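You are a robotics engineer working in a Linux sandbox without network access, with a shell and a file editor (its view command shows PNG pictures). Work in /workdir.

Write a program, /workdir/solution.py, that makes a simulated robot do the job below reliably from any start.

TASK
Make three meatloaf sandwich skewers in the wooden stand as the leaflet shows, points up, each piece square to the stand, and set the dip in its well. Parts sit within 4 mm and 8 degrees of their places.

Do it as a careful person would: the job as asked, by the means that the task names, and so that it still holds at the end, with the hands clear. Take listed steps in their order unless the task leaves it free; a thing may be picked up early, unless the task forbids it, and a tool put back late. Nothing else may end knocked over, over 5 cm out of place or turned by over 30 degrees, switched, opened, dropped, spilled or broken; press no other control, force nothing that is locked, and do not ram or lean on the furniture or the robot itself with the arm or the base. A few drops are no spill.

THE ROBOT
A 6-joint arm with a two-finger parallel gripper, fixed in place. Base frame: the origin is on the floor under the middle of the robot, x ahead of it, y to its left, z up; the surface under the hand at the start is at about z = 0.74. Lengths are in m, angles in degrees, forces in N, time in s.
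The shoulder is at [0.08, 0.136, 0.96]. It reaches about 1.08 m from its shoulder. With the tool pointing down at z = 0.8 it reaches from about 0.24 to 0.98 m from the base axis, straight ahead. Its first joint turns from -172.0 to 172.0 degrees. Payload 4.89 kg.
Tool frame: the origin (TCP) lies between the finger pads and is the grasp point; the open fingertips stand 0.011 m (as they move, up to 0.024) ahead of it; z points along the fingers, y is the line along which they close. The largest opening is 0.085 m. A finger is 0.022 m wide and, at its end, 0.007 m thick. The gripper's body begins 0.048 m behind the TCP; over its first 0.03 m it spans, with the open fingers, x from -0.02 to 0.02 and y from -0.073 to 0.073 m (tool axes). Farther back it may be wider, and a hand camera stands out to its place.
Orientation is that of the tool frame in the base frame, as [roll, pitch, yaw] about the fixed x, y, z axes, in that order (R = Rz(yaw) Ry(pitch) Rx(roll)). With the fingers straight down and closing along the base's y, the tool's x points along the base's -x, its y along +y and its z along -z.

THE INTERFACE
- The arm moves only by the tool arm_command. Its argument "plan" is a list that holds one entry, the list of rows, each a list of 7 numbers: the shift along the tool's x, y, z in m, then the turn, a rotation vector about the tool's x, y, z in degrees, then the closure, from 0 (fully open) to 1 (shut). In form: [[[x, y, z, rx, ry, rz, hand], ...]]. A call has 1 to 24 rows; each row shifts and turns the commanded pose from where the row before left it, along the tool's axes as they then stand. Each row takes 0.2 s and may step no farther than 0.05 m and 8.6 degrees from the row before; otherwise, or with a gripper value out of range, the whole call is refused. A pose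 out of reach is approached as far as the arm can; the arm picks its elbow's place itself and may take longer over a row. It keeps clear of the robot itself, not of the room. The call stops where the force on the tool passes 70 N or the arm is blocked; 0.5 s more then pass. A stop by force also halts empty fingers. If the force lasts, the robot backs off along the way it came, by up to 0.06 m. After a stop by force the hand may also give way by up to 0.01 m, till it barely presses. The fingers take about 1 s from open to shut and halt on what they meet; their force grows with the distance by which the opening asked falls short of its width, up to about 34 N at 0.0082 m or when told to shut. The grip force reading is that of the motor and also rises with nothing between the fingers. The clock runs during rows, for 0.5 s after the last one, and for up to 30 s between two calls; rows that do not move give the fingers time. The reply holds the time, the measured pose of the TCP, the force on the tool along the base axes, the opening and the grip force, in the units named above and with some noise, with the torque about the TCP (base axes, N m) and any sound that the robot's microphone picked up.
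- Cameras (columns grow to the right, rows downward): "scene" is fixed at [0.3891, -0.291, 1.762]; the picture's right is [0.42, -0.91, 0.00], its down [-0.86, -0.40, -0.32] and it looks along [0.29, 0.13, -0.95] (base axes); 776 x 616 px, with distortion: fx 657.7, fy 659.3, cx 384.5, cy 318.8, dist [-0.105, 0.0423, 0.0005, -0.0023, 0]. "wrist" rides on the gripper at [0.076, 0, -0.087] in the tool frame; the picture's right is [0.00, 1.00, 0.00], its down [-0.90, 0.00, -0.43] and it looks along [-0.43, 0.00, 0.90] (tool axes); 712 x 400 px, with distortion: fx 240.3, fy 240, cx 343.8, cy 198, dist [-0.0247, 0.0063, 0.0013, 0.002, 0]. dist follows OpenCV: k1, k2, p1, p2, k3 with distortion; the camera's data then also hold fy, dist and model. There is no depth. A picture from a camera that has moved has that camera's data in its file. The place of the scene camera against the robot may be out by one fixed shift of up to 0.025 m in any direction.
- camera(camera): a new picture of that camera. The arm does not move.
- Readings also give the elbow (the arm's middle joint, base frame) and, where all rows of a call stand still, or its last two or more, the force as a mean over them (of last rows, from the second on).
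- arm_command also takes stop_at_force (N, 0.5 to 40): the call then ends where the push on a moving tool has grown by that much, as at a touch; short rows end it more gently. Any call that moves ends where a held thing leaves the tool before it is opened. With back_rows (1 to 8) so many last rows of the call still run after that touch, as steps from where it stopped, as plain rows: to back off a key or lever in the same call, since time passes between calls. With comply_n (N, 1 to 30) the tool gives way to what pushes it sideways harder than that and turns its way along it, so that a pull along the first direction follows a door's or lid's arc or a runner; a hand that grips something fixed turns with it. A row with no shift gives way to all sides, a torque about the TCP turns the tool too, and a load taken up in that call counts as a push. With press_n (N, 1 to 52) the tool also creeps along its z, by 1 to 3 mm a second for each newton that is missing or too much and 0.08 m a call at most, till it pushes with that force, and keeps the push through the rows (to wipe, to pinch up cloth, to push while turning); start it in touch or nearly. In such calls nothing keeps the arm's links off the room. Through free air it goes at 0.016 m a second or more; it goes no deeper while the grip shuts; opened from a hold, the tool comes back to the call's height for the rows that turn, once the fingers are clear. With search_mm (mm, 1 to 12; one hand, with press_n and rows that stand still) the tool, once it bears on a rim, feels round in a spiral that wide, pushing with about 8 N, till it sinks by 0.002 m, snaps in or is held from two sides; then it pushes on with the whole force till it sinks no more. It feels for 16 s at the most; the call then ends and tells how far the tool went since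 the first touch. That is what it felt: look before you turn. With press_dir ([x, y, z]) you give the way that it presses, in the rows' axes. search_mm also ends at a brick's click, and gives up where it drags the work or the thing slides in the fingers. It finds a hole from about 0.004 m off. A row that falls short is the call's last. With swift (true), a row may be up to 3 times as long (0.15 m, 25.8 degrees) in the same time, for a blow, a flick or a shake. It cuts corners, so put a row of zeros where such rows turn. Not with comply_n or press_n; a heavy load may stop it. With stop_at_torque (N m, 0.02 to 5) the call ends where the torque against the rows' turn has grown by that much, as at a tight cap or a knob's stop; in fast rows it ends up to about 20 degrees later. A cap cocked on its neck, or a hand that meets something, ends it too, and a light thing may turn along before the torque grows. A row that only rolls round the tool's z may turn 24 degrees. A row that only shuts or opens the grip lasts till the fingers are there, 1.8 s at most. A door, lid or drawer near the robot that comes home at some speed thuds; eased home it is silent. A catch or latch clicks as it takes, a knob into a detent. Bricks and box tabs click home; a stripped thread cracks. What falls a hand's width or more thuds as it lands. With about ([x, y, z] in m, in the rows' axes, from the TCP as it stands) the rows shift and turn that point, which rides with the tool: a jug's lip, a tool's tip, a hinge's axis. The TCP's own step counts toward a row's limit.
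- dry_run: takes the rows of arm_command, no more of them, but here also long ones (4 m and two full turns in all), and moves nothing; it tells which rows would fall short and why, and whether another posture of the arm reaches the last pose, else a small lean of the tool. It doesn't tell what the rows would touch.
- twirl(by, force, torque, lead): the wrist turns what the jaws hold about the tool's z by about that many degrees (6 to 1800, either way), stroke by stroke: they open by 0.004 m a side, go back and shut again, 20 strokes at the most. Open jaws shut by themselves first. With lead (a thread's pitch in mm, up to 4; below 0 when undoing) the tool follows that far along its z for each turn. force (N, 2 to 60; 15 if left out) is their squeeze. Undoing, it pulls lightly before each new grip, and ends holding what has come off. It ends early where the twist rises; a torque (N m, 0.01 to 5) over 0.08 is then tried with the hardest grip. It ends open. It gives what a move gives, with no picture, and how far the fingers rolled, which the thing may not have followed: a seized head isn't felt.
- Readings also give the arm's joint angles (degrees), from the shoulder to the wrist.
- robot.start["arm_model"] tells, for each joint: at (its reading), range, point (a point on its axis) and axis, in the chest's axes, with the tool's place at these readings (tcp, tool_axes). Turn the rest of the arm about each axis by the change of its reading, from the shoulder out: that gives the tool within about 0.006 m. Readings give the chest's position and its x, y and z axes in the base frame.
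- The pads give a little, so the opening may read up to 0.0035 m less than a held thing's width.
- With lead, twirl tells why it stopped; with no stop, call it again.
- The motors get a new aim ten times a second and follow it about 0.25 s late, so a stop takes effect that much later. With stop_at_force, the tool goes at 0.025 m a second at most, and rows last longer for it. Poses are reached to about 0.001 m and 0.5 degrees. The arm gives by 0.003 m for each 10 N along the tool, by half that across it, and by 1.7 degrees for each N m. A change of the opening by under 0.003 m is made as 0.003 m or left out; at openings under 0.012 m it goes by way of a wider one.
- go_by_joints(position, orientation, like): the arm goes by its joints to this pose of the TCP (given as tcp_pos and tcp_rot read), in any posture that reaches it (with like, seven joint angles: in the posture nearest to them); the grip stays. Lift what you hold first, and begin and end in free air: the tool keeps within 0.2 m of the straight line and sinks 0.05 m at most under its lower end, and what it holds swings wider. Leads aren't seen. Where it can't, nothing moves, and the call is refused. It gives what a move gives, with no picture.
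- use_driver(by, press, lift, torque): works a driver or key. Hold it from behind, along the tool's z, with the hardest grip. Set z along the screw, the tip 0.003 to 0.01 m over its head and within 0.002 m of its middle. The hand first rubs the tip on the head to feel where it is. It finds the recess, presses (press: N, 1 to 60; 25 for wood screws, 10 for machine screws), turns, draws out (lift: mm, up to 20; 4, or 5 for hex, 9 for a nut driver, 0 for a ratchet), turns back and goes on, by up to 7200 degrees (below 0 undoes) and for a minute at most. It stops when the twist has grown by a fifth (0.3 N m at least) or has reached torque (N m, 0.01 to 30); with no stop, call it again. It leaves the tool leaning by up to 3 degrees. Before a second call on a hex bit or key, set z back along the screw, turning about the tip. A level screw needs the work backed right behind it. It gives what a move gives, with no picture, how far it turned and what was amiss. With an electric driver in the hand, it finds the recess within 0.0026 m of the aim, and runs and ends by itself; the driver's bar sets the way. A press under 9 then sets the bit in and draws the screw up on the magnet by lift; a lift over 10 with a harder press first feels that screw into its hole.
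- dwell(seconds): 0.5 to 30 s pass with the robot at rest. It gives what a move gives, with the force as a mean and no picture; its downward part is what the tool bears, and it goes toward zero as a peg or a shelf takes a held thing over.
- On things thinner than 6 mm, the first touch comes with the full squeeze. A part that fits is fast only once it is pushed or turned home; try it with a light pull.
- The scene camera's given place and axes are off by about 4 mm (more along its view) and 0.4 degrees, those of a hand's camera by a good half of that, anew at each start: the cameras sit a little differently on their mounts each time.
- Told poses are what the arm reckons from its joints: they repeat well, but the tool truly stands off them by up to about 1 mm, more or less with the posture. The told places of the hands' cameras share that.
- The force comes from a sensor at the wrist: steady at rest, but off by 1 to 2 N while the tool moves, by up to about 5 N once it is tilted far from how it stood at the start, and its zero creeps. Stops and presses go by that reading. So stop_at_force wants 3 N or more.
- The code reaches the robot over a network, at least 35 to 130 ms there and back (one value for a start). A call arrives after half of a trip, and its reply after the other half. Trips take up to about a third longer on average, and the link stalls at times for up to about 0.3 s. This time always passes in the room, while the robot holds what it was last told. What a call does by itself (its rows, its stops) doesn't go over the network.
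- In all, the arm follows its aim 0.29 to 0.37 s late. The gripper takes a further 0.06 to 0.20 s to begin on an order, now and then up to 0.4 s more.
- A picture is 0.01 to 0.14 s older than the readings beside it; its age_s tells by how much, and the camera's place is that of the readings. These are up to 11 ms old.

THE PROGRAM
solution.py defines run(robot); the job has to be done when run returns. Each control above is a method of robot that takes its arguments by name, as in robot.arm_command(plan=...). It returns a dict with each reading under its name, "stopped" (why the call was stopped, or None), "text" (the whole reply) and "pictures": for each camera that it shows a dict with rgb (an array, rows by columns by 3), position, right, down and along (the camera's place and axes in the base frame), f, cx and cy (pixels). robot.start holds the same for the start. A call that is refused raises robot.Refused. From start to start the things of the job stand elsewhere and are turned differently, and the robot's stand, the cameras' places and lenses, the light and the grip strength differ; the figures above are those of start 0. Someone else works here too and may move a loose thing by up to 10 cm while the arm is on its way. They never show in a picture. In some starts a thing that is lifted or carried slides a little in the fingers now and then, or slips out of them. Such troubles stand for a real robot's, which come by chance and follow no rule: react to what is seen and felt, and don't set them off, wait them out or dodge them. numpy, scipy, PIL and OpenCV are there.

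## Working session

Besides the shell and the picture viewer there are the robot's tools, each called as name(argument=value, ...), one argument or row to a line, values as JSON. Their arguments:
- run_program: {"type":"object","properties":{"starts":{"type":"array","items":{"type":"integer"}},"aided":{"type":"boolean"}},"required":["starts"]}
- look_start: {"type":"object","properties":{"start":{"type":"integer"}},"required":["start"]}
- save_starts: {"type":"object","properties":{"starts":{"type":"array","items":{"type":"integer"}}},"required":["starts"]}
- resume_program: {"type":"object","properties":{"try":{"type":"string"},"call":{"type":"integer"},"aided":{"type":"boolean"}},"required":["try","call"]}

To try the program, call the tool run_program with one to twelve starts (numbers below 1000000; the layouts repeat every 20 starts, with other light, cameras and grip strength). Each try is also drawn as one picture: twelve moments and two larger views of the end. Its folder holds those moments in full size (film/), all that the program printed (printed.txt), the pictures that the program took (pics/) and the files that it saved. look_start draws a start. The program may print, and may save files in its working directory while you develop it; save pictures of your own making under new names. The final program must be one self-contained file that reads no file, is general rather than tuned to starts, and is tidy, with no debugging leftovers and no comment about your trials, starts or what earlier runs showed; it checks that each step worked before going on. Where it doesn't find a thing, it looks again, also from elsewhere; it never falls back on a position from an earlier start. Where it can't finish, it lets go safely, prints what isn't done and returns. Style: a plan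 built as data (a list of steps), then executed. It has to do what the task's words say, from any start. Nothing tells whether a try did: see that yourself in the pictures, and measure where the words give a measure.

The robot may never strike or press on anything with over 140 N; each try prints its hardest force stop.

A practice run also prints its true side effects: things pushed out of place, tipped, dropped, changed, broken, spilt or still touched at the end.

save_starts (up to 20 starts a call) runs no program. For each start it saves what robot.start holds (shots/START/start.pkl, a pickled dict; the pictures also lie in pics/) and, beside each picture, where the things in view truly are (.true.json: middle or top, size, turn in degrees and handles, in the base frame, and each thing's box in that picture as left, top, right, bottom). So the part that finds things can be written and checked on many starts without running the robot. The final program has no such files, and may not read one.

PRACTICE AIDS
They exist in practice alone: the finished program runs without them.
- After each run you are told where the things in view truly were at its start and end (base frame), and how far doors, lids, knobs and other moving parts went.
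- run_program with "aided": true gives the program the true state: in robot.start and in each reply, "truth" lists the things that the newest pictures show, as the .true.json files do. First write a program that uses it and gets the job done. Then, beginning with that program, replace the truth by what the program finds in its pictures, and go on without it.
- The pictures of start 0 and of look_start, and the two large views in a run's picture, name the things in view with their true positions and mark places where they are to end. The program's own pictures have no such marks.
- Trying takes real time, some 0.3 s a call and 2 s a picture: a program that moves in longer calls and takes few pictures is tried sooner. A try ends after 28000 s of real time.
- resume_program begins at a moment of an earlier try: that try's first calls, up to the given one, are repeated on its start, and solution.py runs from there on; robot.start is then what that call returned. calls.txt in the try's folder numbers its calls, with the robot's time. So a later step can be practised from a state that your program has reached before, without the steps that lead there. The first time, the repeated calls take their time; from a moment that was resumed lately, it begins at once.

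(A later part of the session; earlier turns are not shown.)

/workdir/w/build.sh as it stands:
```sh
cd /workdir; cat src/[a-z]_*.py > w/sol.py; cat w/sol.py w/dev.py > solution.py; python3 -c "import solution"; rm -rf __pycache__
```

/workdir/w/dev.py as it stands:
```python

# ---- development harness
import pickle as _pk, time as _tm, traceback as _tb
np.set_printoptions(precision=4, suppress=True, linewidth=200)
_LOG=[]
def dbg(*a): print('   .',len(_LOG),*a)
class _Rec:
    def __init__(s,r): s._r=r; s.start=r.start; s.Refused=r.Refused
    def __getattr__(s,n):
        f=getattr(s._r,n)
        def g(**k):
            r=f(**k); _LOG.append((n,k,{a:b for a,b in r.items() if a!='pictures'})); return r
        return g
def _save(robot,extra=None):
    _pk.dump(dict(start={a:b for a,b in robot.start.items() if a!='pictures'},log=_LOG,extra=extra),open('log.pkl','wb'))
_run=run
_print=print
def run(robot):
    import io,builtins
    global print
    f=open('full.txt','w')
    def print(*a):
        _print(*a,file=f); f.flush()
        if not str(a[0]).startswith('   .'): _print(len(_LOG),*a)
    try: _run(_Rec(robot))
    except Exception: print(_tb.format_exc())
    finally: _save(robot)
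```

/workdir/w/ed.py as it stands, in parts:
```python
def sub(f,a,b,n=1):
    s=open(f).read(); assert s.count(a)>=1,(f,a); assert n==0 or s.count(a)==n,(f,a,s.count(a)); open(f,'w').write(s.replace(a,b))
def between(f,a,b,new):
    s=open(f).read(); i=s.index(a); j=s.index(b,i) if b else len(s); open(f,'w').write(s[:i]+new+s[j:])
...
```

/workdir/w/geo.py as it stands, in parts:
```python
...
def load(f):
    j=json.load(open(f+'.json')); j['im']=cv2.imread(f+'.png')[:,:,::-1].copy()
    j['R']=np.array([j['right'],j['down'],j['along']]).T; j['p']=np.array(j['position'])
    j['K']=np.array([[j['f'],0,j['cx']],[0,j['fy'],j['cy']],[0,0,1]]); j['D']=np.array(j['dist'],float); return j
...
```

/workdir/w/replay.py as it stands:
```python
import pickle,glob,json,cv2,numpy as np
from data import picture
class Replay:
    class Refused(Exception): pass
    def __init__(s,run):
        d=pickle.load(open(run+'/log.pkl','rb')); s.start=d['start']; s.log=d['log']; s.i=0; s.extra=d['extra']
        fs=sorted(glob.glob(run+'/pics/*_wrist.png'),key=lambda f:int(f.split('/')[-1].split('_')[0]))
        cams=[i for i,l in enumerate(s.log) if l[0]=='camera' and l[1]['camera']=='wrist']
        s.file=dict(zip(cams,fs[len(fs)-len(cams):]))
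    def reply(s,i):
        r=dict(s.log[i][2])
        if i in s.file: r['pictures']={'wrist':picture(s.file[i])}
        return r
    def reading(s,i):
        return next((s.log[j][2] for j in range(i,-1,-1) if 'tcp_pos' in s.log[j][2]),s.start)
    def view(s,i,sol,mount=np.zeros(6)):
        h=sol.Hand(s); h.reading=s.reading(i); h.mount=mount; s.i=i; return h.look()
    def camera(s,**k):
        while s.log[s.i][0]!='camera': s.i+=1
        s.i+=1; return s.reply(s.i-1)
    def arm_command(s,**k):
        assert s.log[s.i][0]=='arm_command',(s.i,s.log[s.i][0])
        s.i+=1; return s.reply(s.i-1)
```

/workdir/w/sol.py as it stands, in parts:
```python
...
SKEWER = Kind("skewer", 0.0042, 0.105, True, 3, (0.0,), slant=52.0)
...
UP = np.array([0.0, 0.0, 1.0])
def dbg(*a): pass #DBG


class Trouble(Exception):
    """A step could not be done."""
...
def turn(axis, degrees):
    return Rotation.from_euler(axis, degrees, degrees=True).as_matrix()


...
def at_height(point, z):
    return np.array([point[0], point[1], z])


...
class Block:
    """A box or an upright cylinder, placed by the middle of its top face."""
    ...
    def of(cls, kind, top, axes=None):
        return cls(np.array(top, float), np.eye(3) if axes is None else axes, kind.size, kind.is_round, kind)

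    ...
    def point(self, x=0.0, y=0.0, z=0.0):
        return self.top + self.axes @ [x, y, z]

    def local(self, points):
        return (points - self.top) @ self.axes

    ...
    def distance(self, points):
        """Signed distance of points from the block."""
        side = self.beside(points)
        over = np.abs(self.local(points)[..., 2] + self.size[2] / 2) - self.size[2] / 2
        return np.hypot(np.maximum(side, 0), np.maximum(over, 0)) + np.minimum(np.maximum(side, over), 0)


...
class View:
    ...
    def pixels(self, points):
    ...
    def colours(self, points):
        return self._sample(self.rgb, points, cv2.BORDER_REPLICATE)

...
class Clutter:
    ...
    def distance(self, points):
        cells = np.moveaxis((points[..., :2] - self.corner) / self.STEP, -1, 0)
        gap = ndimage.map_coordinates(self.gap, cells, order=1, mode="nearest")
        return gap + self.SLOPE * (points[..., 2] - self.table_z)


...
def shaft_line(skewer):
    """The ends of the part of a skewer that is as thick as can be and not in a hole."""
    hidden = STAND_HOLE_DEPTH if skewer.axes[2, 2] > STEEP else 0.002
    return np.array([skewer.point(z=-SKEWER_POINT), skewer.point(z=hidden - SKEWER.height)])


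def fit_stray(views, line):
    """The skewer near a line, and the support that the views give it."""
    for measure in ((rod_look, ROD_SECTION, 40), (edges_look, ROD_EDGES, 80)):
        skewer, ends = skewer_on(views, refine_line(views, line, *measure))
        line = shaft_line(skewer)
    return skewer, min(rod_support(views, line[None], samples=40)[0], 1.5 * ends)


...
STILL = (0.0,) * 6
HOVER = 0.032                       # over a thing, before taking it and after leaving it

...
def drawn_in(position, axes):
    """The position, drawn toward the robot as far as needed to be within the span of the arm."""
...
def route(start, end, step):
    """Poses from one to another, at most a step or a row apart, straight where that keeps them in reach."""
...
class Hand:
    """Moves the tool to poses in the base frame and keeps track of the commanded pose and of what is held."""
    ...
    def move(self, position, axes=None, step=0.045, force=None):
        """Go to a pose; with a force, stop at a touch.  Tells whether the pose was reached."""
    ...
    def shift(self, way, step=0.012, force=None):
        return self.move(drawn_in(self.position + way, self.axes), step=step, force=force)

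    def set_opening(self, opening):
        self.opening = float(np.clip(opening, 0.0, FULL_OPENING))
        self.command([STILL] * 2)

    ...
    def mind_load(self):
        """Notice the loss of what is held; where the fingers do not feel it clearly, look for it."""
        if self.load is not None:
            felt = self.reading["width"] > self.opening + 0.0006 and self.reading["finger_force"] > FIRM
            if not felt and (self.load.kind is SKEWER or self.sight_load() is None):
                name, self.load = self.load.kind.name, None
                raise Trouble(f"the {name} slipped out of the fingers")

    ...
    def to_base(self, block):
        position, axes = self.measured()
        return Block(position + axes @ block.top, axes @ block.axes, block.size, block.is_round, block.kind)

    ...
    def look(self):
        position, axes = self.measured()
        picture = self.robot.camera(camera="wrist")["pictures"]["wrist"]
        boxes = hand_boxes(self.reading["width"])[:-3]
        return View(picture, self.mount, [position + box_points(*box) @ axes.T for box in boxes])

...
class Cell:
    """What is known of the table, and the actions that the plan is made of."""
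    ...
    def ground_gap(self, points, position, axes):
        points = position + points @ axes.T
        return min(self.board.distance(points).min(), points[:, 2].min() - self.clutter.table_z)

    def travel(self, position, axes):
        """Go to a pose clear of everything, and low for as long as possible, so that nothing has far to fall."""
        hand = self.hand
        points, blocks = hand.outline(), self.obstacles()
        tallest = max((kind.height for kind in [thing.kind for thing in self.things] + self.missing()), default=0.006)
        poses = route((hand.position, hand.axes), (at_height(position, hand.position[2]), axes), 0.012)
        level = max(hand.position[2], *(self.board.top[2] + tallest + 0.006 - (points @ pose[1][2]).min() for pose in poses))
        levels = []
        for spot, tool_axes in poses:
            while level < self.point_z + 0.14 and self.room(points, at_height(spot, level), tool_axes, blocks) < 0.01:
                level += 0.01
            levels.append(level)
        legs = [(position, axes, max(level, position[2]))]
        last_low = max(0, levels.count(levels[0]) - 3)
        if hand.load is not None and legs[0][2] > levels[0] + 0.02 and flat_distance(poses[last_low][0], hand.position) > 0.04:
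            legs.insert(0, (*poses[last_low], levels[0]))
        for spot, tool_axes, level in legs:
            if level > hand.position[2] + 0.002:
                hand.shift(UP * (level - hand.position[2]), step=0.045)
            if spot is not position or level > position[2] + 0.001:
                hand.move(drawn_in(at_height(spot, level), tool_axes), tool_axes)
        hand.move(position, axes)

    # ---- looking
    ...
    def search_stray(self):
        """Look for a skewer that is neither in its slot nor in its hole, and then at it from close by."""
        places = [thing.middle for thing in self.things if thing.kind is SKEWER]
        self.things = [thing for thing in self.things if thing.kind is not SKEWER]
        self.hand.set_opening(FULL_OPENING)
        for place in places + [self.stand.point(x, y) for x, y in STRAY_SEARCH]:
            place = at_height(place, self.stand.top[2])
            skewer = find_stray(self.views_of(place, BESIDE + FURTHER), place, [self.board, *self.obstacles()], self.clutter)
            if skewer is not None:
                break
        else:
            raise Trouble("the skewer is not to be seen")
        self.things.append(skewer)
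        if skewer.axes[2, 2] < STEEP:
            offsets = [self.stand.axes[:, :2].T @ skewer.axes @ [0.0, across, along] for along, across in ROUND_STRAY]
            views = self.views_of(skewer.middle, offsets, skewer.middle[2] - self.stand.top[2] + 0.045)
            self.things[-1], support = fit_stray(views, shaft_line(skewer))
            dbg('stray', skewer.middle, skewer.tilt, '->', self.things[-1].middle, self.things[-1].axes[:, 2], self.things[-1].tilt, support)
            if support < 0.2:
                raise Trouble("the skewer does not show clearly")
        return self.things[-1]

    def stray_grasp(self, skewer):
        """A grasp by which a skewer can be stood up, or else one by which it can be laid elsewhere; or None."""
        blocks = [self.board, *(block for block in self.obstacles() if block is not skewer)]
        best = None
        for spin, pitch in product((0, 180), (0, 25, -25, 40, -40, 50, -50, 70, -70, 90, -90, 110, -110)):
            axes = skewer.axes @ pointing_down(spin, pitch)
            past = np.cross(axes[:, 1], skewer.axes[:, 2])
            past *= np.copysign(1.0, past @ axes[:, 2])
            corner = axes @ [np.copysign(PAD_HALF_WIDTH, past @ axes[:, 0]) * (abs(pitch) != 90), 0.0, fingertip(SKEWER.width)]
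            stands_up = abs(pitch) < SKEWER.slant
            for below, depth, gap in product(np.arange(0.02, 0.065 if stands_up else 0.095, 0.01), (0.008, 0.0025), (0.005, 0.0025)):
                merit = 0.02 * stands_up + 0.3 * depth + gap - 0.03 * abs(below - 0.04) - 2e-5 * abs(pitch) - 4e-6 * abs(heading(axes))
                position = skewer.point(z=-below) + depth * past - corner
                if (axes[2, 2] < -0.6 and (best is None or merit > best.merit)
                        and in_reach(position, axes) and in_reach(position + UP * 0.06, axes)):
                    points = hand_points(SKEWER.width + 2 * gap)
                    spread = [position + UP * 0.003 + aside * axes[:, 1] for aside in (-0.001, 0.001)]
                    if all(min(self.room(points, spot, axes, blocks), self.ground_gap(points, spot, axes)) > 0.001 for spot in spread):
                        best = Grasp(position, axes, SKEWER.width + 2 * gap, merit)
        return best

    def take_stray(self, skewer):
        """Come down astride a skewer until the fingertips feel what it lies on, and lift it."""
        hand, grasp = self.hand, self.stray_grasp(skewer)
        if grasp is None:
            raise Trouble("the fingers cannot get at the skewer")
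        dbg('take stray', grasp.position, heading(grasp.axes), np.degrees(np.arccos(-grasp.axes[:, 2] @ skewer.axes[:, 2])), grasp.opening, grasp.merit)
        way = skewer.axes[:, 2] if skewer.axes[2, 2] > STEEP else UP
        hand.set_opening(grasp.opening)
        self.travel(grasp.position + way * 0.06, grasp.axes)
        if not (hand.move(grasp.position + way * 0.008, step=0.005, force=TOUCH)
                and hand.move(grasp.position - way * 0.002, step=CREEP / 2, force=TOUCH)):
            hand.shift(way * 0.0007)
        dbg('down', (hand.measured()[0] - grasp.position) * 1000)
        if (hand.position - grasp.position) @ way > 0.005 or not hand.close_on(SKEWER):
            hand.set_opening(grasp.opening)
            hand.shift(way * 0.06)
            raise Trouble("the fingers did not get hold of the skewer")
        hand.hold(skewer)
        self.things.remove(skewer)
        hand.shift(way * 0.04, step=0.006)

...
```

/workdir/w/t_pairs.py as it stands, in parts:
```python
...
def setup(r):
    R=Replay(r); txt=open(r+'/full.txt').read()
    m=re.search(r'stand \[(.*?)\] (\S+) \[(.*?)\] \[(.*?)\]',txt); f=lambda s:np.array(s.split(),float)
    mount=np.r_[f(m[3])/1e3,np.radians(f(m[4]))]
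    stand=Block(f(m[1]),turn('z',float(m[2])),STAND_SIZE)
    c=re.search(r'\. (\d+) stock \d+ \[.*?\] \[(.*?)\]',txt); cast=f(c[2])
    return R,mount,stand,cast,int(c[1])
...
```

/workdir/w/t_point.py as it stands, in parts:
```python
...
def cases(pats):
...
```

View /workdir/w/v.png

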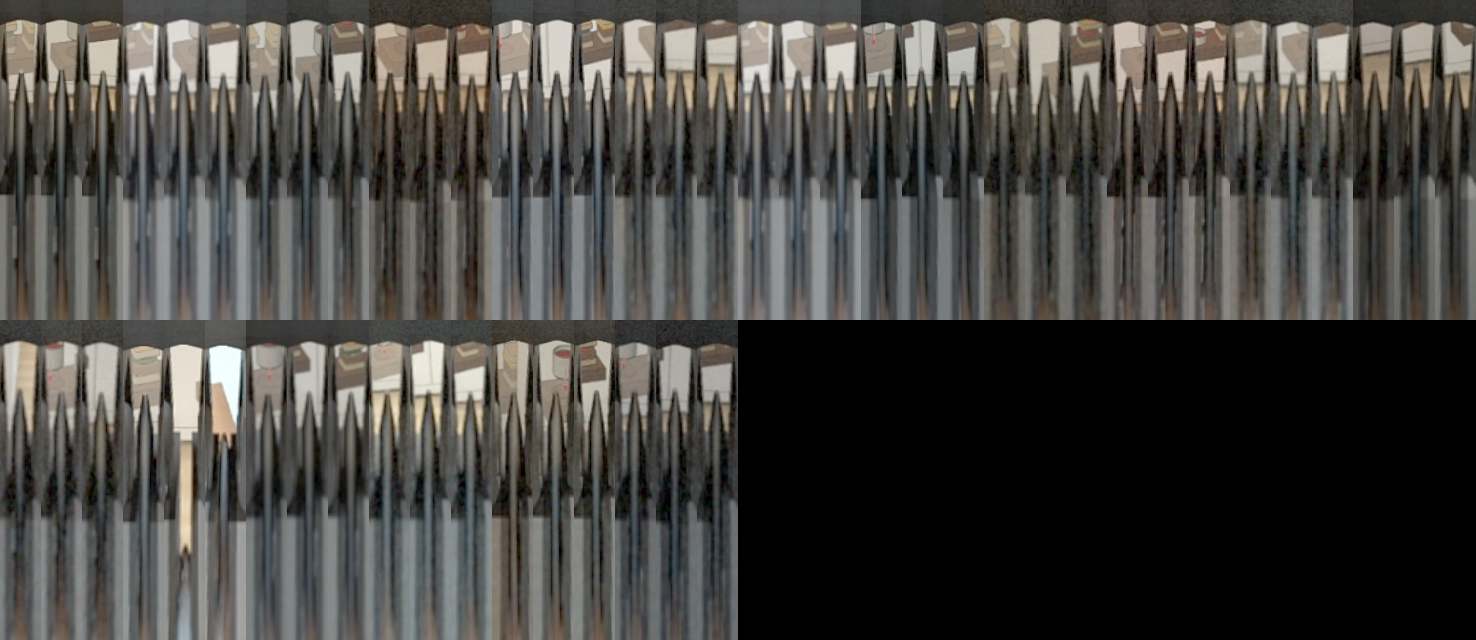

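```bash
cd /workdir && cat w/ed.py | head -20; python3 - <<'E'
import sys; sys.path.insert(0,'w')
from ed import *
s=open('src/c_stand.py').read()
s=s.rstrip('\n')+'''


def sight_point(view, skewer):
    """How far down its axis a view puts a held skewer's point, a dark wedge between the fingers; None if it does not show."""
    slides = np.arange(-0.004, 0.048, 0.00025)
    tips = skewer.top + np.stack(np.broadcast_arrays(0.0, [-0.0004, 0.0, 0.0004], -slides[:, None]), -1) @ skewer.axes.T

    def light(across, depths):
        spots = np.array([(0.0, across, -depth) for depth in depths]) @ skewer.axes.T
        return np.log(view.colours(tips[:, :, None] + spots).max(-1) + 8.0).mean(-1)

    ground = [light(0.0, (-0.0022, -0.0015, -0.0008))] + [light(side * 0.0013, (-0.0005, 0.0, 0.0005, 0.001)) for side in (-1, 1)]
    wedge = (np.min(ground, axis=0) - light(0.0, (0.0015, 0.0022, 0.003, 0.004))).max(1)
    sight_point.wedge = wedge #DBG
    return float(slides[wedge.argmax()]) if wedge.max() > 0.2 else None


'''
open('src/c_stand.py','w').write(s)
E
sh w/build.sh; cat > w/t_point2.py <<'E'
import sys; sys.path.insert(0,'w')
from t_point import *
rows=[]
for r,i,v,rd,true in cases(sys.argv[1:]):
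    ax=Rotation.from_euler('xyz',rd['tcp_rot'],degrees=True).as_matrix(); p=np.array(rd['tcp_pos'])
    sk=Block.of(SKEWER,p+ax@[0,0,-.032],ax@turn('y',180))
    s=sight_point(v,sk); w=sight_point.wedge; k=w.argmax()
    other=np.r_[w[:max(0,k-14)],w[k+14:]].max()
    rows.append(((s or 0)-(.032-true),w.max(),other))
    if s is None or abs(rows[-1][0])>.002 or w.max()-other<.25: print(r,i,s,round(.032-true,4),w.max(),other)
np.set_printoptions(precision=4,suppress=True); print(len(rows)); print(np.percentile(rows,[0,5,50,95,100],axis=0).T)
E
python3 w/t_point2.py 'runs/014*' 'runs/015*' 'runs/018*' 'runs/019*'
```

```text
def sub(f,a,b,n=1):
    s=open(f).read(); assert s.count(a)>=1,(f,a); assert n==0 or s.count(a)==n,(f,a,s.count(a)); open(f,'w').write(s.replace(a,b))
def between(f,a,b,new):
    s=open(f).read(); i=s.index(a); j=s.index(b,i) if b else len(s); open(f,'w').write(s[:i]+new+s[j:])
A,B,C,D,E,F,G=['src/'+x+'.py' for x in 'a_head b_view c_stand d_things e_hand f_job g_plan'.split()]
runs/015_start46 115 -0.00024999999999999675 -0.0003 1.5813427 1.5428152
runs/015_start55 55 0.006250000000000009 -0.0002 1.4442554 1.4410751
runs/015_start55 100 -0.001749999999999998 -0.0006 1.2495279 1.1460686
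runs/015_start55 129 0.006500000000000009 -0.0007 1.1269577 0.8059292
runs/019_start51 280 0.009250000000000012 0.0127 1.1397882 0.21182251
runs/019_start56 86 0.0025000000000000057 -0.0007 1.2146621 0.99342084
54
[[-0.0035 -0.0014  0.0001  0.0018  0.0072]
 [ 0.7854  0.8879  1.2577  1.8946  2.299 ]
 [-0.2923 -0.1165  0.2249  1.0468  1.5428]]
```

```bash
cd /workdir && python3 - <<'E'
import sys; sys.path.insert(0,'w')
from ed import *
between(C,'def sight_point',None,'''def sight_point(view, skewer):
    """How far down its axis a view puts a held skewer's point, a dark wedge between the fingers; None if it does not show."""
    slides = np.arange(-0.004, 0.048, 0.00025)
    tips = skewer.top + np.stack(np.broadcast_arrays(0.0, np.linspace(-0.0008, 0.0008, 5), -slides[:, None]), -1) @ skewer.axes.T

    def light(across, depths):
        spots = np.array([(0.0, across, -depth) for depth in depths]) @ skewer.axes.T
        return np.log(view.colours(tips[:, :, None] + spots).max(-1) + 8.0).mean(-1)

    ground = np.min([light(across, (-0.002, -0.0013, -0.0006)) for across in np.linspace(-0.0012, 0.0012, 7)], axis=0)
    wedge = (ground - light(0.0, (0.0015, 0.0022, 0.003, 0.004))).max(1)
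    sight_point.wedge = wedge #DBG
    return float(slides[wedge.argmax()]) if wedge.max() > 0.2 else None


''')
E
sh w/build.sh; python3 w/t_point2.py 'runs/014*' 'runs/015*' 'runs/018*' 'runs/019*'
```

```text
runs/019_start51 280 0.009750000000000012 0.0127 1.2210102 0.5087409
54
[[-0.003  -0.0012  0.0003  0.0014  0.002 ]
 [ 0.9595  1.0883  1.4811  2.0598  2.424 ]
 [ 0.192   0.2575  0.4713  0.9463  1.2198]]
```

```bash
cd /workdir && python3 - <<'E'
import sys; sys.path.insert(0,'w')
from ed import *
sub(E,'''    def set_opening(self, opening):''','''    def carry(self, position, axes):
        """Go to a pose.  A skewer hangs far enough to catch on things if it slides, so it is taken there in hops.

        Gives how far it has slid; the hand has risen by as much.
        """
        if self.load is None or self.load.kind is not SKEWER or abs(self.slant) > 10:
            self.move(position, axes)
            return 0.0
        slid = 0.0
        for spot, tool_axes in route((self.position, self.axes), (position, axes), HOP)[1:]:
            slid += self.make_up_for_slide()
            self.move(spot + UP * slid, tool_axes)
        return slid + self.make_up_for_slide()

    def make_up_for_slide(self):
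        """Look at the held skewer's point and rise by as much as it has slid; gives that length."""
        slide = sight_point(self.look(), self.to_base(self.load))
        dbg('point', None if slide is None else round(slide * 1000, 1), round(float(sight_point.wedge.max()), 2))
        if slide is None or slide < 0.003:
            return 0.0
        self.load.top = self.load.point(z=-slide)
        self.shift(UP * slide)
        return slide

    def set_opening(self, opening):''')
sub(E,'''HOVER = 0.032 ''','''HOP = 0.018
HOVER = 0.032 ''')
sub(F,'''        for spot, tool_axes, level in legs:
            if level > hand.position[2] + 0.002:
                hand.shift(UP * (level - hand.position[2]), step=0.045)
            if spot is not position or level > position[2] + 0.001:
                hand.move(drawn_in(at_height(spot, level), tool_axes), tool_axes)
        hand.move(position, axes)
''','''        slid = 0.0
        for spot, tool_axes, level in legs:
            if level + slid > hand.position[2] + 0.002:
                hand.shift(UP * (level + slid - hand.position[2]), step=0.045)
            if spot is not position or level > position[2] + 0.001:
                slid += hand.carry(drawn_in(at_height(spot, level + slid), tool_axes), tool_axes)
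        hand.carry(position + UP * slid, axes)
''')
E
sh w/build.sh; sed -n 62,200p runs/019_start51/full.txt | grep -v "stopped\|sunk\|skewer_on" | cut -c1-200 | head -50
```

```text
stand skewer 2 in its hole: the skewer did not go into its hole
   . 209 lay_as skewer [ 0.6042 -0.1835  0.7896] -29.999999999999993 45.07016950899826
   . 220 fit_stand [-0.125   1.0625 -0.525 ] 0.12
   . 230 fit_stand [-1.1875  2.625   0.675 ] 0.71
   . 230 stand moved [-71.5351   6.203    0.    ] 0.6229485073004508
   . 236 shaft [-0.4 -0.4] [-2.4064  0.8594] [0.0139 0.0417 0.0179] [0.0164 0.0469 0.0179]
   . 246 fit_stand [2.5  6.25 0.75] 0.71
   . 252 fit_stand [0.0625 0.125  0.0938] 0.69
   . 252 shaft [1.2 0.4] [ 2.0626 -0.6875] [0.0159 0.0054 0.0354] [0.0191 0.0075 0.0374]
   . 252 STEP stand skewer 2 in its hole 351.8
   . 258 fit_stand [ 0.      0.7812 -0.4031] 0.7
   . 258 shaft [0.  2.8] [1.0313 1.8908] [0.0134 0.0061 0.0126] [0.0147 0.0144 0.0137]
   . 269 find_stray [(array([ 0.7371, -0.2633,  0.8026]), np.float32(0.55)), (array([ 0.7371, -0.2634,  0.8035]), np.float32(0.55)), (array([ 0.737 , -0.2635,  0.8035]), np.float32(0.54)), (array([ 0.
   . 269 take stray [ 0.7371 -0.2632  0.8391] -68.72189238228884 nan 0.0142 0.027125112430470846
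   . 274 down [ 0.1164 -0.0159 -1.6285]
   . 276 grip skewer 0.0 0.0044 34.6 [1.0, 0.4, -0.3]
   . 281 hole [-0.2009 -0.3795  0.    ]
   . 295 fit_stand [-0.0938  0.0938  0.1219] 0.7
   . 295 shaft [ 0.  -0.4] [0.1719 0.    ] [0.4453 0.5406 0.5403] [0.4607 0.5548 0.5467]
   . 295 STEP stand skewer 3 in its hole 436.9
   . 301 fit_stand [-1.0625  1.1875 -0.4688] 0.78
   . 311 fit_stand [2.6875 6.0625 0.8062] 0.7
   . 311 shaft [-4.   0.4] [-0.8594  2.0626] [0.0132 0.0111 0.0054] [0.0145 0.0119 0.0125]
   . 322 find_stray [(array([ 0.8692, -0.1631,  0.7474]), np.float32(0.28)), (array([ 0.8666, -0.1608,  0.7494]), np.float32(0.28)), (array([ 0.8667, -0.1604,  0.7494]), np.float32(0.27))]
   . 337 stray [ 0.8666 -0.1608  0.7494] 94.4264747713239 -> [ 0.8565 -0.2479  0.7621] [-0.1381 -0.9867  0.0863] 85.04945696632292 0.04322757
stand skewer 3 in its hole: the skewer does not show clearly
   . 344 fit_stand [-0.0625 -0.1875  0.0562] 0.69
   . 344 shaft [-0.8 -0.4] [-2.4064  0.1719] [0.0045 0.048  0.0094] [0.0243 0.0489 0.0137]
   . 354 fit_stand [1.625  6.     0.6562] 0.72
   . 360 fit_stand [ 0.     -0.5625 -0.0375] 0.71
   . 360 shaft [0.8 0.4] [1.3751 1.8908] [0.0331 0.015  0.026 ] [0.0366 0.0151 0.0314]
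   . 360 STEP stand skewer 3 in its hole 544.5
   . 366 fit_stand [-0.5     1.5    -0.1312] 0.75
   . 376 fit_stand [2.2188 6.5313 0.5906] 0.72
   . 376 shaft [-4.   1.6] [2.4064 0.8594] [0.0087 0.0099 0.0152] [0.0114 0.0105 0.0189]
   . 387 find_stray []
   . 397 find_stray [(array([ 0.5778, -0.1902,  0.7701]), np.float64(0.44)), (array([ 0.5784, -0.1904,  0.77  ]), np.float64(0.44)), (array([ 0.7216, -0.1337,  0.7599]), np.float64(0.37)), (array([ 0.
   . 412 stray [ 0.5784 -0.1904  0.77  ] 71.18757663043334 -> [ 0.5779 -0.1897  0.7707] [ 0.8282 -0.4296  0.3598] 68.91040081922141 0.42390852659428924
   . 412 take stray [ 0.5723 -0.1869  0.7878] -27.417102153327136 70.0 0.0142 0.005590331591386692
   . 418 down [-0.3475 -0.3465 -1.6487]
   . 420 grip skewer 0.0 0.0044 34.3 [-0.6, 0.5, 0.6]
   . 421 lay_as skewer [ 0.5942 -0.0335  0.7532] -89.99999999999999 89.99999999999999
   . 435 fit_stand [ 0.0625 -0.5938 -0.0375] 0.79
   . 435 shaft [-3.6 -2. ] [-0.6875 -0.6875] [0.0102 0.009  0.0117] [0.0134 0.0091 0.0147]
   . 446 find_stray [(array([ 0.5949, -0.0338,  0.7516]), np.float64(0.53)), (array([ 0.595 , -0.0332,  0.7513]), np.float64(0.53)), (array([ 0.5946, -0.0345,  0.7529]), np.float64(0.51)), (array([ 0.
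   . 461 stray [ 0.5949 -0.0336  0.7512] 86.4233948555215 -> [ 0.5932 -0.035   0.751 ] [-0.0081 -0.9999 -0.0138] 90.79108576227522 0.5792490392612479
stand skewer 3 in its hole: the fingers cannot get at the skewer
   . 468 fit_stand [0.0938 0.     0.0656] 0.69
   . 468 shaft [0.  0.4] [ 0.5157 -2.4064] [0.0112 0.0601 0.0019] [0.0123 0.0605 0.0109]
   . 478 fit_stand [1.5625 5.3125 0.6937] 0.71
```

```bash
cd /workdir && python3 - <<'E'
import sys; sys.path.insert(0,'w')
from ed import *
between(F,'''            self.things[-1], support = fit_stray(views''','''    def stray_grasp''','''            skewer, support = fit_stray(views, shaft_line(skewer))
            dbg('stray', self.things[-1].middle, '->', skewer.middle, skewer.axes[:, 2], skewer.tilt, support)
            if support < 0.2:
                raise Trouble("the skewer does not show clearly")
            axis = np.linspace(*shaft_line(skewer), 12)
            gap = min(self.ground_gap(axis, np.zeros(3), np.eye(3)), self.stand.distance(axis).min())
            skewer.top = skewer.top + UP * max(0.0, SKEWER.width / 2 - gap)        # its shadow makes it seem lower
            self.things[-1] = skewer
        return skewer

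''')
sub(F,"np.degrees(np.arccos(-grasp.axes[:, 2] @ skewer.axes[:, 2]))","np.degrees(np.arccos(min(1,-grasp.axes[:, 2] @ skewer.axes[:, 2])))")
E
cat > w/exp5.py <<'E'

_rng=None; _done=set(); _mv=Hand.make_up_for_slide; _cell=None; _cnt={}
def _make_up(self):
    key=len(_cell.shafts); _cnt[key]=_cnt.get(key,0)+1
    if key not in _done and _cnt[key]>_when[key]:
        _done.add(key)
        foot=self.to_base(self.load).point(z=-.105)
        print('TEST loosen at hop',_cnt[key],'foot',np.round(_cell.stand.local(foot)*1e3))
        self.set_opening(.0062); self.set_opening(0.)
        self.mind_load()
    return _mv(self)
Hand.make_up_for_slide=_make_up
_init=Cell.__init__
def _i(self,r):
    global _cell; _cell=self; _init(self,r)
Cell.__init__=_i
_stray=Cell.take_stray
def _take_stray(self,s):
    T=[t for l in _LOG[-8:] for t in l[2].get('truth',[]) if 'steel' in t['name']]
    t=min(T,key=lambda t:np.linalg.norm(t['centre']-s.middle),default=None)
    if t: print('   stray: true',t['centre'],t['tilt'],'err',np.round((s.middle-t['centre'])*1e3,1),'tilt %.1f'%s.tilt)
    _stray(self,s)
Cell.take_stray=_take_stray
PLAN=PLAN[:5]
_run0=run
def run(robot):
    global _rng,_when
    _rng=np.random.default_rng(int(abs(robot.start['tcp_pos'][1])*1e6+robot.start['tcp_pos'][0]*1e5)+SEED)
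    _when=[0,_rng.integers(1,4),_rng.integers(3,7)]; _rng.shuffle(_when)
    _run0(robot)
    T=[t for l in _LOG[-3:] for t in l[2].get('truth',[]) if 'steel' in t['name']]
    print('END',{(*t['centre'],t.get('tilt')) for t in T})
SEED=1
E
sh w/build.sh; cat w/sol.py w/exp5.py w/dev.py > solution.py; python3 -c "import solution"
```

```text
(no output)
```

run_program(
  starts=[42,47,49],
  aided=true,
)

```text
start 42: the program ran to its end; ended at 766 s after 476 calls; force stops 0; side effects: none; picture: runs/020_start42/film.png
truly, at the start (base frame, m): dip pot middle [0.546, -0.591, 0.759], turned 45.0 degrees; toast square middle [0.557, 0.005, 0.759], turned 98.0 degrees; toast square middle [0.503, -0.121, 0.759], turned -21.0 degrees; steel skewer middle [0.71, -0.131, 0.804], turned -90.0 degrees; meatloaf square middle [0.515, -0.319, 0.76], turned 112.0 degrees; tomato slice middle [0.641, -0.655, 0.745], turned -159.0 degrees; toast square middle [0.67, 0.026, 0.759], turned 107.0 degrees; toast square middle [0.582, 0.071, 0.759], turned 100.0 degrees; steel skewer middle [0.71, -0.176, 0.804], turned -90.0 degrees; meatloaf square middle [0.588, -0.448, 0.76], turned 26.0 degrees; cheese square middle [0.744, -0.513, 0.757], turned -84.0 degrees; toast square middle [0.492, 0.087, 0.759], turned 6.0 degrees; toast square middle [0.636, 0.148, 0.758], turned -112.0 degrees; steel skewer middle [0.71, -0.221, 0.804], turned -90.0 degrees; meatloaf square middle [0.446, -0.515, 0.76], turned -56.0 degrees; cucumber slice middle [0.534, -0.522, 0.757], turned -175.0 degrees
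truly, at the end (base frame, m): dip pot middle [0.546, -0.591, 0.759], turned 45.0 degrees; toast square middle [0.557, 0.005, 0.759], turned 98.0 degrees; toast square middle [0.503, -0.121, 0.759], turned -21.0 degrees; steel skewer middle [0.611, -0.092, 0.808], turned -83.0 degrees; meatloaf square middle [0.515, -0.319, 0.76], turned 112.0 degrees; tomato slice middle [0.641, -0.655, 0.745], turned -159.0 degrees; toast square middle [0.67, 0.026, 0.759], turned 107.0 degrees; toast square middle [0.582, 0.071, 0.759], turned 100.0 degrees; steel skewer middle [0.61, -0.165, 0.808], turned -85.0 degrees; meatloaf square middle [0.588, -0.448, 0.76], turned 26.0 degrees; cheese square middle [0.744, -0.513, 0.757], turned -84.0 degrees; toast square middle [0.492, 0.087, 0.759], turned 6.0 degrees; toast square middle [0.636, 0.148, 0.758], turned -112.0 degrees; steel skewer middle [0.678, -0.254, 0.754], turned -21.0 degrees; meatloaf square middle [0.446, -0.515, 0.76], turned -56.0 degrees; cucumber slice middle [0.534, -0.522, 0.757], turned -175.0 degrees
53 TEST loosen at hop 1 foot [100.  74.  20.]
113 TEST loosen at hop 7 foot [-0. 40. 20.]
149 TEST loosen at hop 2 foot [ 83. -19.  20.]
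151 stand skewer 3 in its hole: the skewer slipped out of the fingers
226 stand skewer 3 in its hole: the skewer does not show clearly
281 stand skewer 3 in its hole: the skewer does not show clearly
336 stand skewer 3 in its hole: the skewer does not show clearly
394    stray: true [0.678, -0.254, 0.754] 90 err [290.5   9.7  27.6] tilt 82.4
394 stand skewer 3 in its hole: the fingers cannot get at the skewer
452    stray: true [0.678, -0.254, 0.754] 90 err [290.4   9.5  28. ] tilt 83.3
452 stand skewer 3 in its hole: the fingers cannot get at the skewer
476 Not done: stand skewer 3 in its hole
476 END {(0.611, -0.092, 0.808, 2), (0.61, -0.165, 0.808, 0), (0.678, -0.254, 0.754, 90)}

start 47: the program ran to its end; ended at 422 s after 300 calls; force stops 0; side effects: none; picture: runs/020_start47/film.png
truly, at the start (base frame, m): dip pot middle [0.595, -0.354, 0.771], turned -91.0 degrees; toast square middle [0.601, 0.069, 0.759], turned 66.0 degrees; toast square middle [0.618, 0.256, 0.759], turned 75.0 degrees; steel skewer middle [0.81, 0.019, 0.804], turned -90.0 degrees; meatloaf square middle [0.826, -0.156, 0.76], turned 48.0 degrees; tomato slice middle [0.618, -0.165, 0.757], turned 91.0 degrees; toast square middle [0.633, 0.143, 0.759], turned -16.0 degrees; toast square middle [0.841, 0.286, 0.759], turned 69.0 degrees; steel skewer middle [0.81, -0.026, 0.804], turned -90.0 degrees; meatloaf square middle [0.586, -0.099, 0.76], turned -15.0 degrees; cheese square middle [0.674, -0.267, 0.757], turned -19.0 degrees; toast square middle [0.761, 0.203, 0.759], turned -164.0 degrees; toast square middle [0.821, 0.098, 0.759], turned -165.0 degrees; steel skewer middle [0.81, -0.071, 0.804], turned -90.0 degrees; meatloaf square middle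 [0.823, -0.314, 0.76], turned -15.0 degrees; cucumber slice middle [0.725, -0.455, 0.745], turned 94.0 degrees
truly, at the end (base frame, m): dip pot middle [0.595, -0.354, 0.771], turned -91.0 degrees; toast square middle [0.601, 0.069, 0.759], turned 66.0 degrees; toast square middle [0.618, 0.256, 0.759], turned 75.0 degrees; steel skewer middle [0.709, 0.057, 0.808], turned -89.0 degrees; meatloaf square middle [0.826, -0.156, 0.76], turned 48.0 degrees; tomato slice middle [0.618, -0.165, 0.757], turned 91.0 degrees; toast square middle [0.633, 0.143, 0.759], turned -16.0 degrees; toast square middle [0.841, 0.286, 0.759], turned 69.0 degrees; steel skewer middle [0.71, -0.015, 0.808], turned -91.0 degrees; meatloaf square middle [0.586, -0.099, 0.76], turned -15.0 degrees; cheese square middle [0.674, -0.267, 0.757], turned -19.0 degrees; toast square middle [0.761, 0.203, 0.759], turned -164.0 degrees; toast square middle [0.821, 0.098, 0.759], turned -165.0 degrees; steel skewer middle [0.71, -0.086, 0.808], turned 135.0 degrees; meatloaf square middle [0.823, -0.314, 0.76], turned -15.0 degrees; cucumber slice middle [0.725, -0.455, 0.745], turned 94.0 degrees
53 TEST loosen at hop 1 foot [100.  75.  20.]
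113 TEST loosen at hop 7 foot [ 0. 40. 20.]
151 TEST loosen at hop 2 foot [ 83. -18.  21.]
153 stand skewer 3 in its hole: the skewer slipped out of the fingers
208    stray: true [0.78, -0.101, 0.754] 90 err [-1.7 -3.   0.6] tilt 90.5
219 stand skewer 3 in its hole: the fingers did not get hold of the skewer
274    stray: true [0.775, -0.1, 0.754] 90 err [-0.5  1.7  0.3] tilt 89.9
300 The three skewers and the dip are in the stand.
300 END {(0.71, -0.015, 0.808, 0), (0.709, 0.057, 0.808, 2), (0.71, -0.086, 0.808, 179)}

start 49: the program ran to its end; ended at 699 s after 417 calls; force stops 0; side effects: none; picture: runs/020_start49/film.png
truly, at the start (base frame, m): dip pot middle [0.56, -0.111, 0.771], turned -20.0 degrees; toast square middle [0.548, 0.05, 0.759], turned -161.0 degrees; toast square middle [0.767, 0.082, 0.759], turned -166.0 degrees; steel skewer middle [0.76, -0.032, 0.804], turned -90.0 degrees; meatloaf square middle [0.577, -0.323, 0.76], turned 25.0 degrees; tomato slice middle [0.575, -0.533, 0.745], turned -11.0 degrees; toast square middle [0.645, 0.113, 0.759], turned -94.0 degrees; toast square middle [0.57, -0.023, 0.759], turned 161.0 degrees; steel skewer middle [0.76, -0.077, 0.804], turned -90.0 degrees; meatloaf square middle [0.755, -0.195, 0.76], turned 66.0 degrees; cheese square middle [0.756, -0.52, 0.745], turned -140.0 degrees; toast square middle [0.661, 0.199, 0.759], turned -178.0 degrees; toast square middle [0.795, 0.176, 0.759], turned -50.0 degrees; steel skewer middle [0.76, -0.122, 0.804], turned -90.0 degrees; meatloaf square middle [0.671, -0.298, 0.76], turned 72.0 degrees; cucumber slice middle [0.501, -0.406, 0.757], turned 1.0 degrees
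truly, at the end (base frame, m): dip pot middle [0.56, -0.111, 0.771], turned -20.0 degrees; toast square middle [0.548, 0.05, 0.759], turned -161.0 degrees; toast square middle [0.767, 0.082, 0.759], turned -166.0 degrees; steel skewer middle [0.66, 0.007, 0.808], turned -89.0 degrees; meatloaf square middle [0.577, -0.323, 0.76], turned 25.0 degrees; tomato slice middle [0.575, -0.533, 0.745], turned -11.0 degrees; toast square middle [0.645, 0.113, 0.759], turned -94.0 degrees; toast square middle [0.57, -0.023, 0.759], turned 161.0 degrees; steel skewer middle [0.728, -0.1, 0.754], turned 159.0 degrees; meatloaf square middle [0.755, -0.195, 0.76], turned 66.0 degrees; cheese square middle [0.756, -0.52, 0.745], turned -140.0 degrees; toast square middle [0.661, 0.199, 0.759], turned -178.0 degrees; toast square middle [0.795, 0.176, 0.759], turned -50.0 degrees; steel skewer middle [0.76, -0.122, 0.804], turned -90.0 degrees; meatloaf square middle [0.671, -0.298, 0.76], turned 72.0 degrees; cucumber slice middle [0.501, -0.406, 0.757], turned 1.0 degrees
53 TEST loosen at hop 1 foot [100.  75.  20.]
108 TEST loosen at hop 4 foot [50. 34. 20.]
110 stand skewer 2 in its hole: the skewer slipped out of the fingers
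150    stray: true [0.76, -0.122, 0.804] 2 err [ -93.9 -136.8   -8.5] tilt 22.1
159 stand skewer 2 in its hole: the fingers did not get hold of the skewer
214 stand skewer 2 in its hole: the skewer does not show clearly
264    stray: true [0.76, -0.122, 0.804] 2 err [ -93.1 -136.6   -7.6] tilt 22.2
273 stand skewer 2 in its hole: the fingers did not get hold of the skewer
328 stand skewer 2 in its hole: the skewer does not show clearly
393 stand skewer 2 in its hole: the skewer does not show clearly
417 Not done: stand skewer 2 in its hole; stand skewer 3 in its hole
417 END {(0.76, -0.122, 0.804, 2), (0.728, -0.1, 0.754, 90), (0.66, 0.007, 0.808, 0)}
```

```bash
cd /workdir && cat w/t_stray.py; for r in 42 47 49; do grep -v "skewer_on\|point\|fit_stand\|shaft" runs/020_start$r/full.txt | sed -n '/slipped/,$p' | cut -c1-260 | head -9; done; grep "skewer_on" runs/020_start47/full.txt | tail -3;  grep -h " point " runs/020_start42/full.txt | head -22 | awk '{printf "%s:%s(%s) ",$2,$4,$5}'
```

```text
import sys,time; sys.path.insert(0,'w')
from t_pairs import *
import ast
def work(a):
    r,n,t,others=a
    R,mount,stand,cast,n0=setup(r)
    S=[R.view(i,sol,mount) for i in sorted(R.file) if n0-17<i<n0]
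    board=find_board(S,stand); clutter=Clutter(S,board,[])
    rack=Block(stand.point(.1,.029,-.004),stand.axes,RACK_SIZE)
    views=[R.view(i,sol,mount) for i in sorted(R.file) if i>n][:5]
    log=[]; sol.dbg=lambda *a: log.append(a)
    c=np.array(t['centre']); t0=time.time()
    find_stray(views,at_height(c,stand.top[2]),[stand,rack,board],clutter)
    G=sorted(find_stray.guesses,key=lambda g:-g[0])
    def off(e,c): u=unit(e[1]-e[0]); d=c-e.mean(0); return np.linalg.norm(d-u*(d@u)),abs(d@u)
    mine=[g for g in G if off(g[1],c)[0]<.004 and off(g[1],c)[1]<.05]
    false=[g for g in G if all(off(g[1],np.array(o['centre']))[0]>.012 for o in others)]
    if not mine: return r,t,'NOT FOUND'
    ff=[fit_stray(views,g[1]) for g in false[:4]]; ff=max([f for f in ff if all(np.linalg.norm(f[0].middle-o['centre'])>.02 for o in others)],key=lambda f:f[1],default=None)
    b,s=fit_stray(views,mine[0][1])
    d=b.axes[:,2]
    return r[-7:],'n %d raw %.2f fit %.2f'%(len(mine),mine[0][0],s),'false %.2f'%false[0][0],ff and (round(ff[1],2),ff[0].middle),'err',(b.middle-c)*1e3,'tilt %.1f/%d'%(b.tilt,t['tilt']),'az %.0f/%.0f'%(np.degrees(np.arctan2(d[1],d[0])),t['yaw']),np.array(log[-1][1]),'ends %.2f'%log[-1][2],'t %.0f'%(time.time()-t0),skewer_on.width
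jobs=[]
for r in sorted(glob.glob(sys.argv[1])):
    C=[(int(m[1]),ast.literal_eval(m[2])) for m in re.finditer(r'\. (\d+) CLOSE (.*)',open(r+'/full.txt').read())]
    jobs+=[(r,n,t,[c[1] for c in C]) for n,t in C]
W=[]
for o in Pool(2).imap(work,jobs):
    print(*o[:-1]); W.append(o[-1])
im=np.full((90*len(W),1320,3),255,np.uint8)
for k,w in enumerate(W):
    if not isinstance(w,str): cv2.polylines(im,[np.int32([(3*i,90*k+85-x*110) for i,x in enumerate(w)])],False,(0,0,0))
cv2.imwrite('w/a.png',im)
stand skewer 3 in its hole: the skewer slipped out of the fingers
   . 174 STEP stand skewer 3 in its hole 213.6
   . 191 find_stray []
   . 201 find_stray []
   . 211 find_stray [(array([ 0.7987, -0.1248,  0.7446]), np.float32(0.25))]
   . 226 stray [ 0.7987 -0.1248  0.7446] -> [ 0.803  -0.0898  0.7394] [-0.0213 -0.9989  0.0423] 87.57411781391205 0.038389273
stand skewer 3 in its hole: the skewer does not show clearly
   . 249 STEP stand skewer 3 in its hole 370.0
   . 266 find_stray [(array([ 0.8491, -0.2751,  0.7802]), np.float64(0.54)), (array([ 0.849 , -0.2749,  0.7805]), np.float64(0.54)), (array([ 0.8489, -0.2774,  0.78  ]), np.float64(0.53)), (array([ 0.8486, -0.2735,  0.7815]), np.float64(0.53)), (array([ 0.8489
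stand skewer 3 in its hole: the skewer slipped out of the fingers
   . 176 STEP stand skewer 3 in its hole 204.2
   . 193 find_stray [(array([ 0.7799, -0.1002,  0.7567]), np.float32(0.27)), (array([ 0.7801, -0.0998,  0.7562]), np.float32(0.28)), (array([ 0.7799, -0.1003,  0.7565]), np.float32(0.27))]
   . 208 stray [ 0.7801 -0.0998  0.7562] -> [ 0.7783 -0.104   0.7515] [-0.3172 -0.9483 -0.0079] 90.45011549636118 0.2889222456844122
   stray: true [0.78, -0.101, 0.754] 90 err [-1.7 -3.   0.6] tilt 90.5
   . 208 take stray [ 0.7752 -0.1132  0.7774] 71.50658678687876 49.999999999999986 0.0092 0.021663973652852487
   . 214 stopped stopped in row 16: the force on the tool changed by as much  [0.0, 1.0, 0.1] [ 0.7749 -0.1139  0.7779] 0.0096 0.1
   . 215 down [-0.6377 -0.7321  1.5688]
   . 217 grip skewer 0.0 0.0 31.8 [-0.4, -0.2, 6.2]
stand skewer 2 in its hole: the skewer slipped out of the fingers
   . 133 STEP stand skewer 2 in its hole 174.1
   . 150 find_stray [(array([ 0.6668, -0.2588,  0.7959]), np.float32(0.3)), (array([ 0.6661, -0.2588,  0.7955]), np.float32(0.3))]
   stray: true [0.76, -0.122, 0.804] 2 err [ -93.9 -136.8   -8.5] tilt 22.1
   . 150 take stray [ 0.6718 -0.2495  0.8304] 58.89348048059991 0.0 0.0142 0.027164426078077602
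   . 155 down [ 0.1213 -0.2468 -1.6634]
   . 157 grip skewer 0.0 0.0 29.3 [-0.5, 0.6, 1.0]
stand skewer 2 in its hole: the fingers did not get hold of the skewer
   . 182 STEP stand skewer 2 in its hole 263.8
   . 259 skewer_on [0.0503 0.028 ] 0.096116915
   . 274 skewer_on [0.0268 0.1082] 0.1464993
   . 274 skewer_on [0.1042 0.039 ] 0.22600426
56:44.8(1.02) 59:0.5(1.1) 61:-2.5(1.07) 63:0.3(0.98) 65:0.3(0.99) 67:0.3(1.18) 69:0.0(1.28) 70:0.0(1.3) 72:-1.0(1.21) 102:0.0(1.42) 104:-0.2(1.59) 106:-0.2(1.57) 108:-0.5(1.51) 110:-0.7(1.57) 112:0.5(1.3) 116:37.8(0.83) 118:-0.7(1.46) 120:-1.5(1.66) 148:-0.7(1.49) 
```

```bash
cd /workdir && python3 - <<'E'
import sys,cv2,numpy as np; sys.path.insert(0,'w')
from t_pairs import *
rows=[]
for r,a,b,c in (('runs/020_start42',181,192,(0.678,-0.254,0.754)),('runs/020_start47',183,209,(0.78,-0.101,0.754)),('runs/020_start49',140,151,(0.728,-0.1,0.754))):
    R,mount,*_=setup(r); ims=[]
    for i in [i for i in sorted(R.file) if a<=i<=b][-5:]:
        v=R.view(i,sol,mount); u=v.pixels(np.array(c)).astype(int)
        im=cv2.copyMakeBorder(v.rgb[...,::-1].astype(np.uint8),200,200,200,200,0)
        x,y=np.clip(u+200,110,[1000,690]); ims.append(cv2.resize(im[y-105:y+105,x-105:x+105],(300,300),interpolation=cv2.INTER_CUBIC))
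    while len(ims)<5: ims.append(ims[0]*0)
    rows.append(np.hstack(ims))
cv2.imwrite('w/v.png',np.vstack(rows))
E
```

```text
(no output)
```

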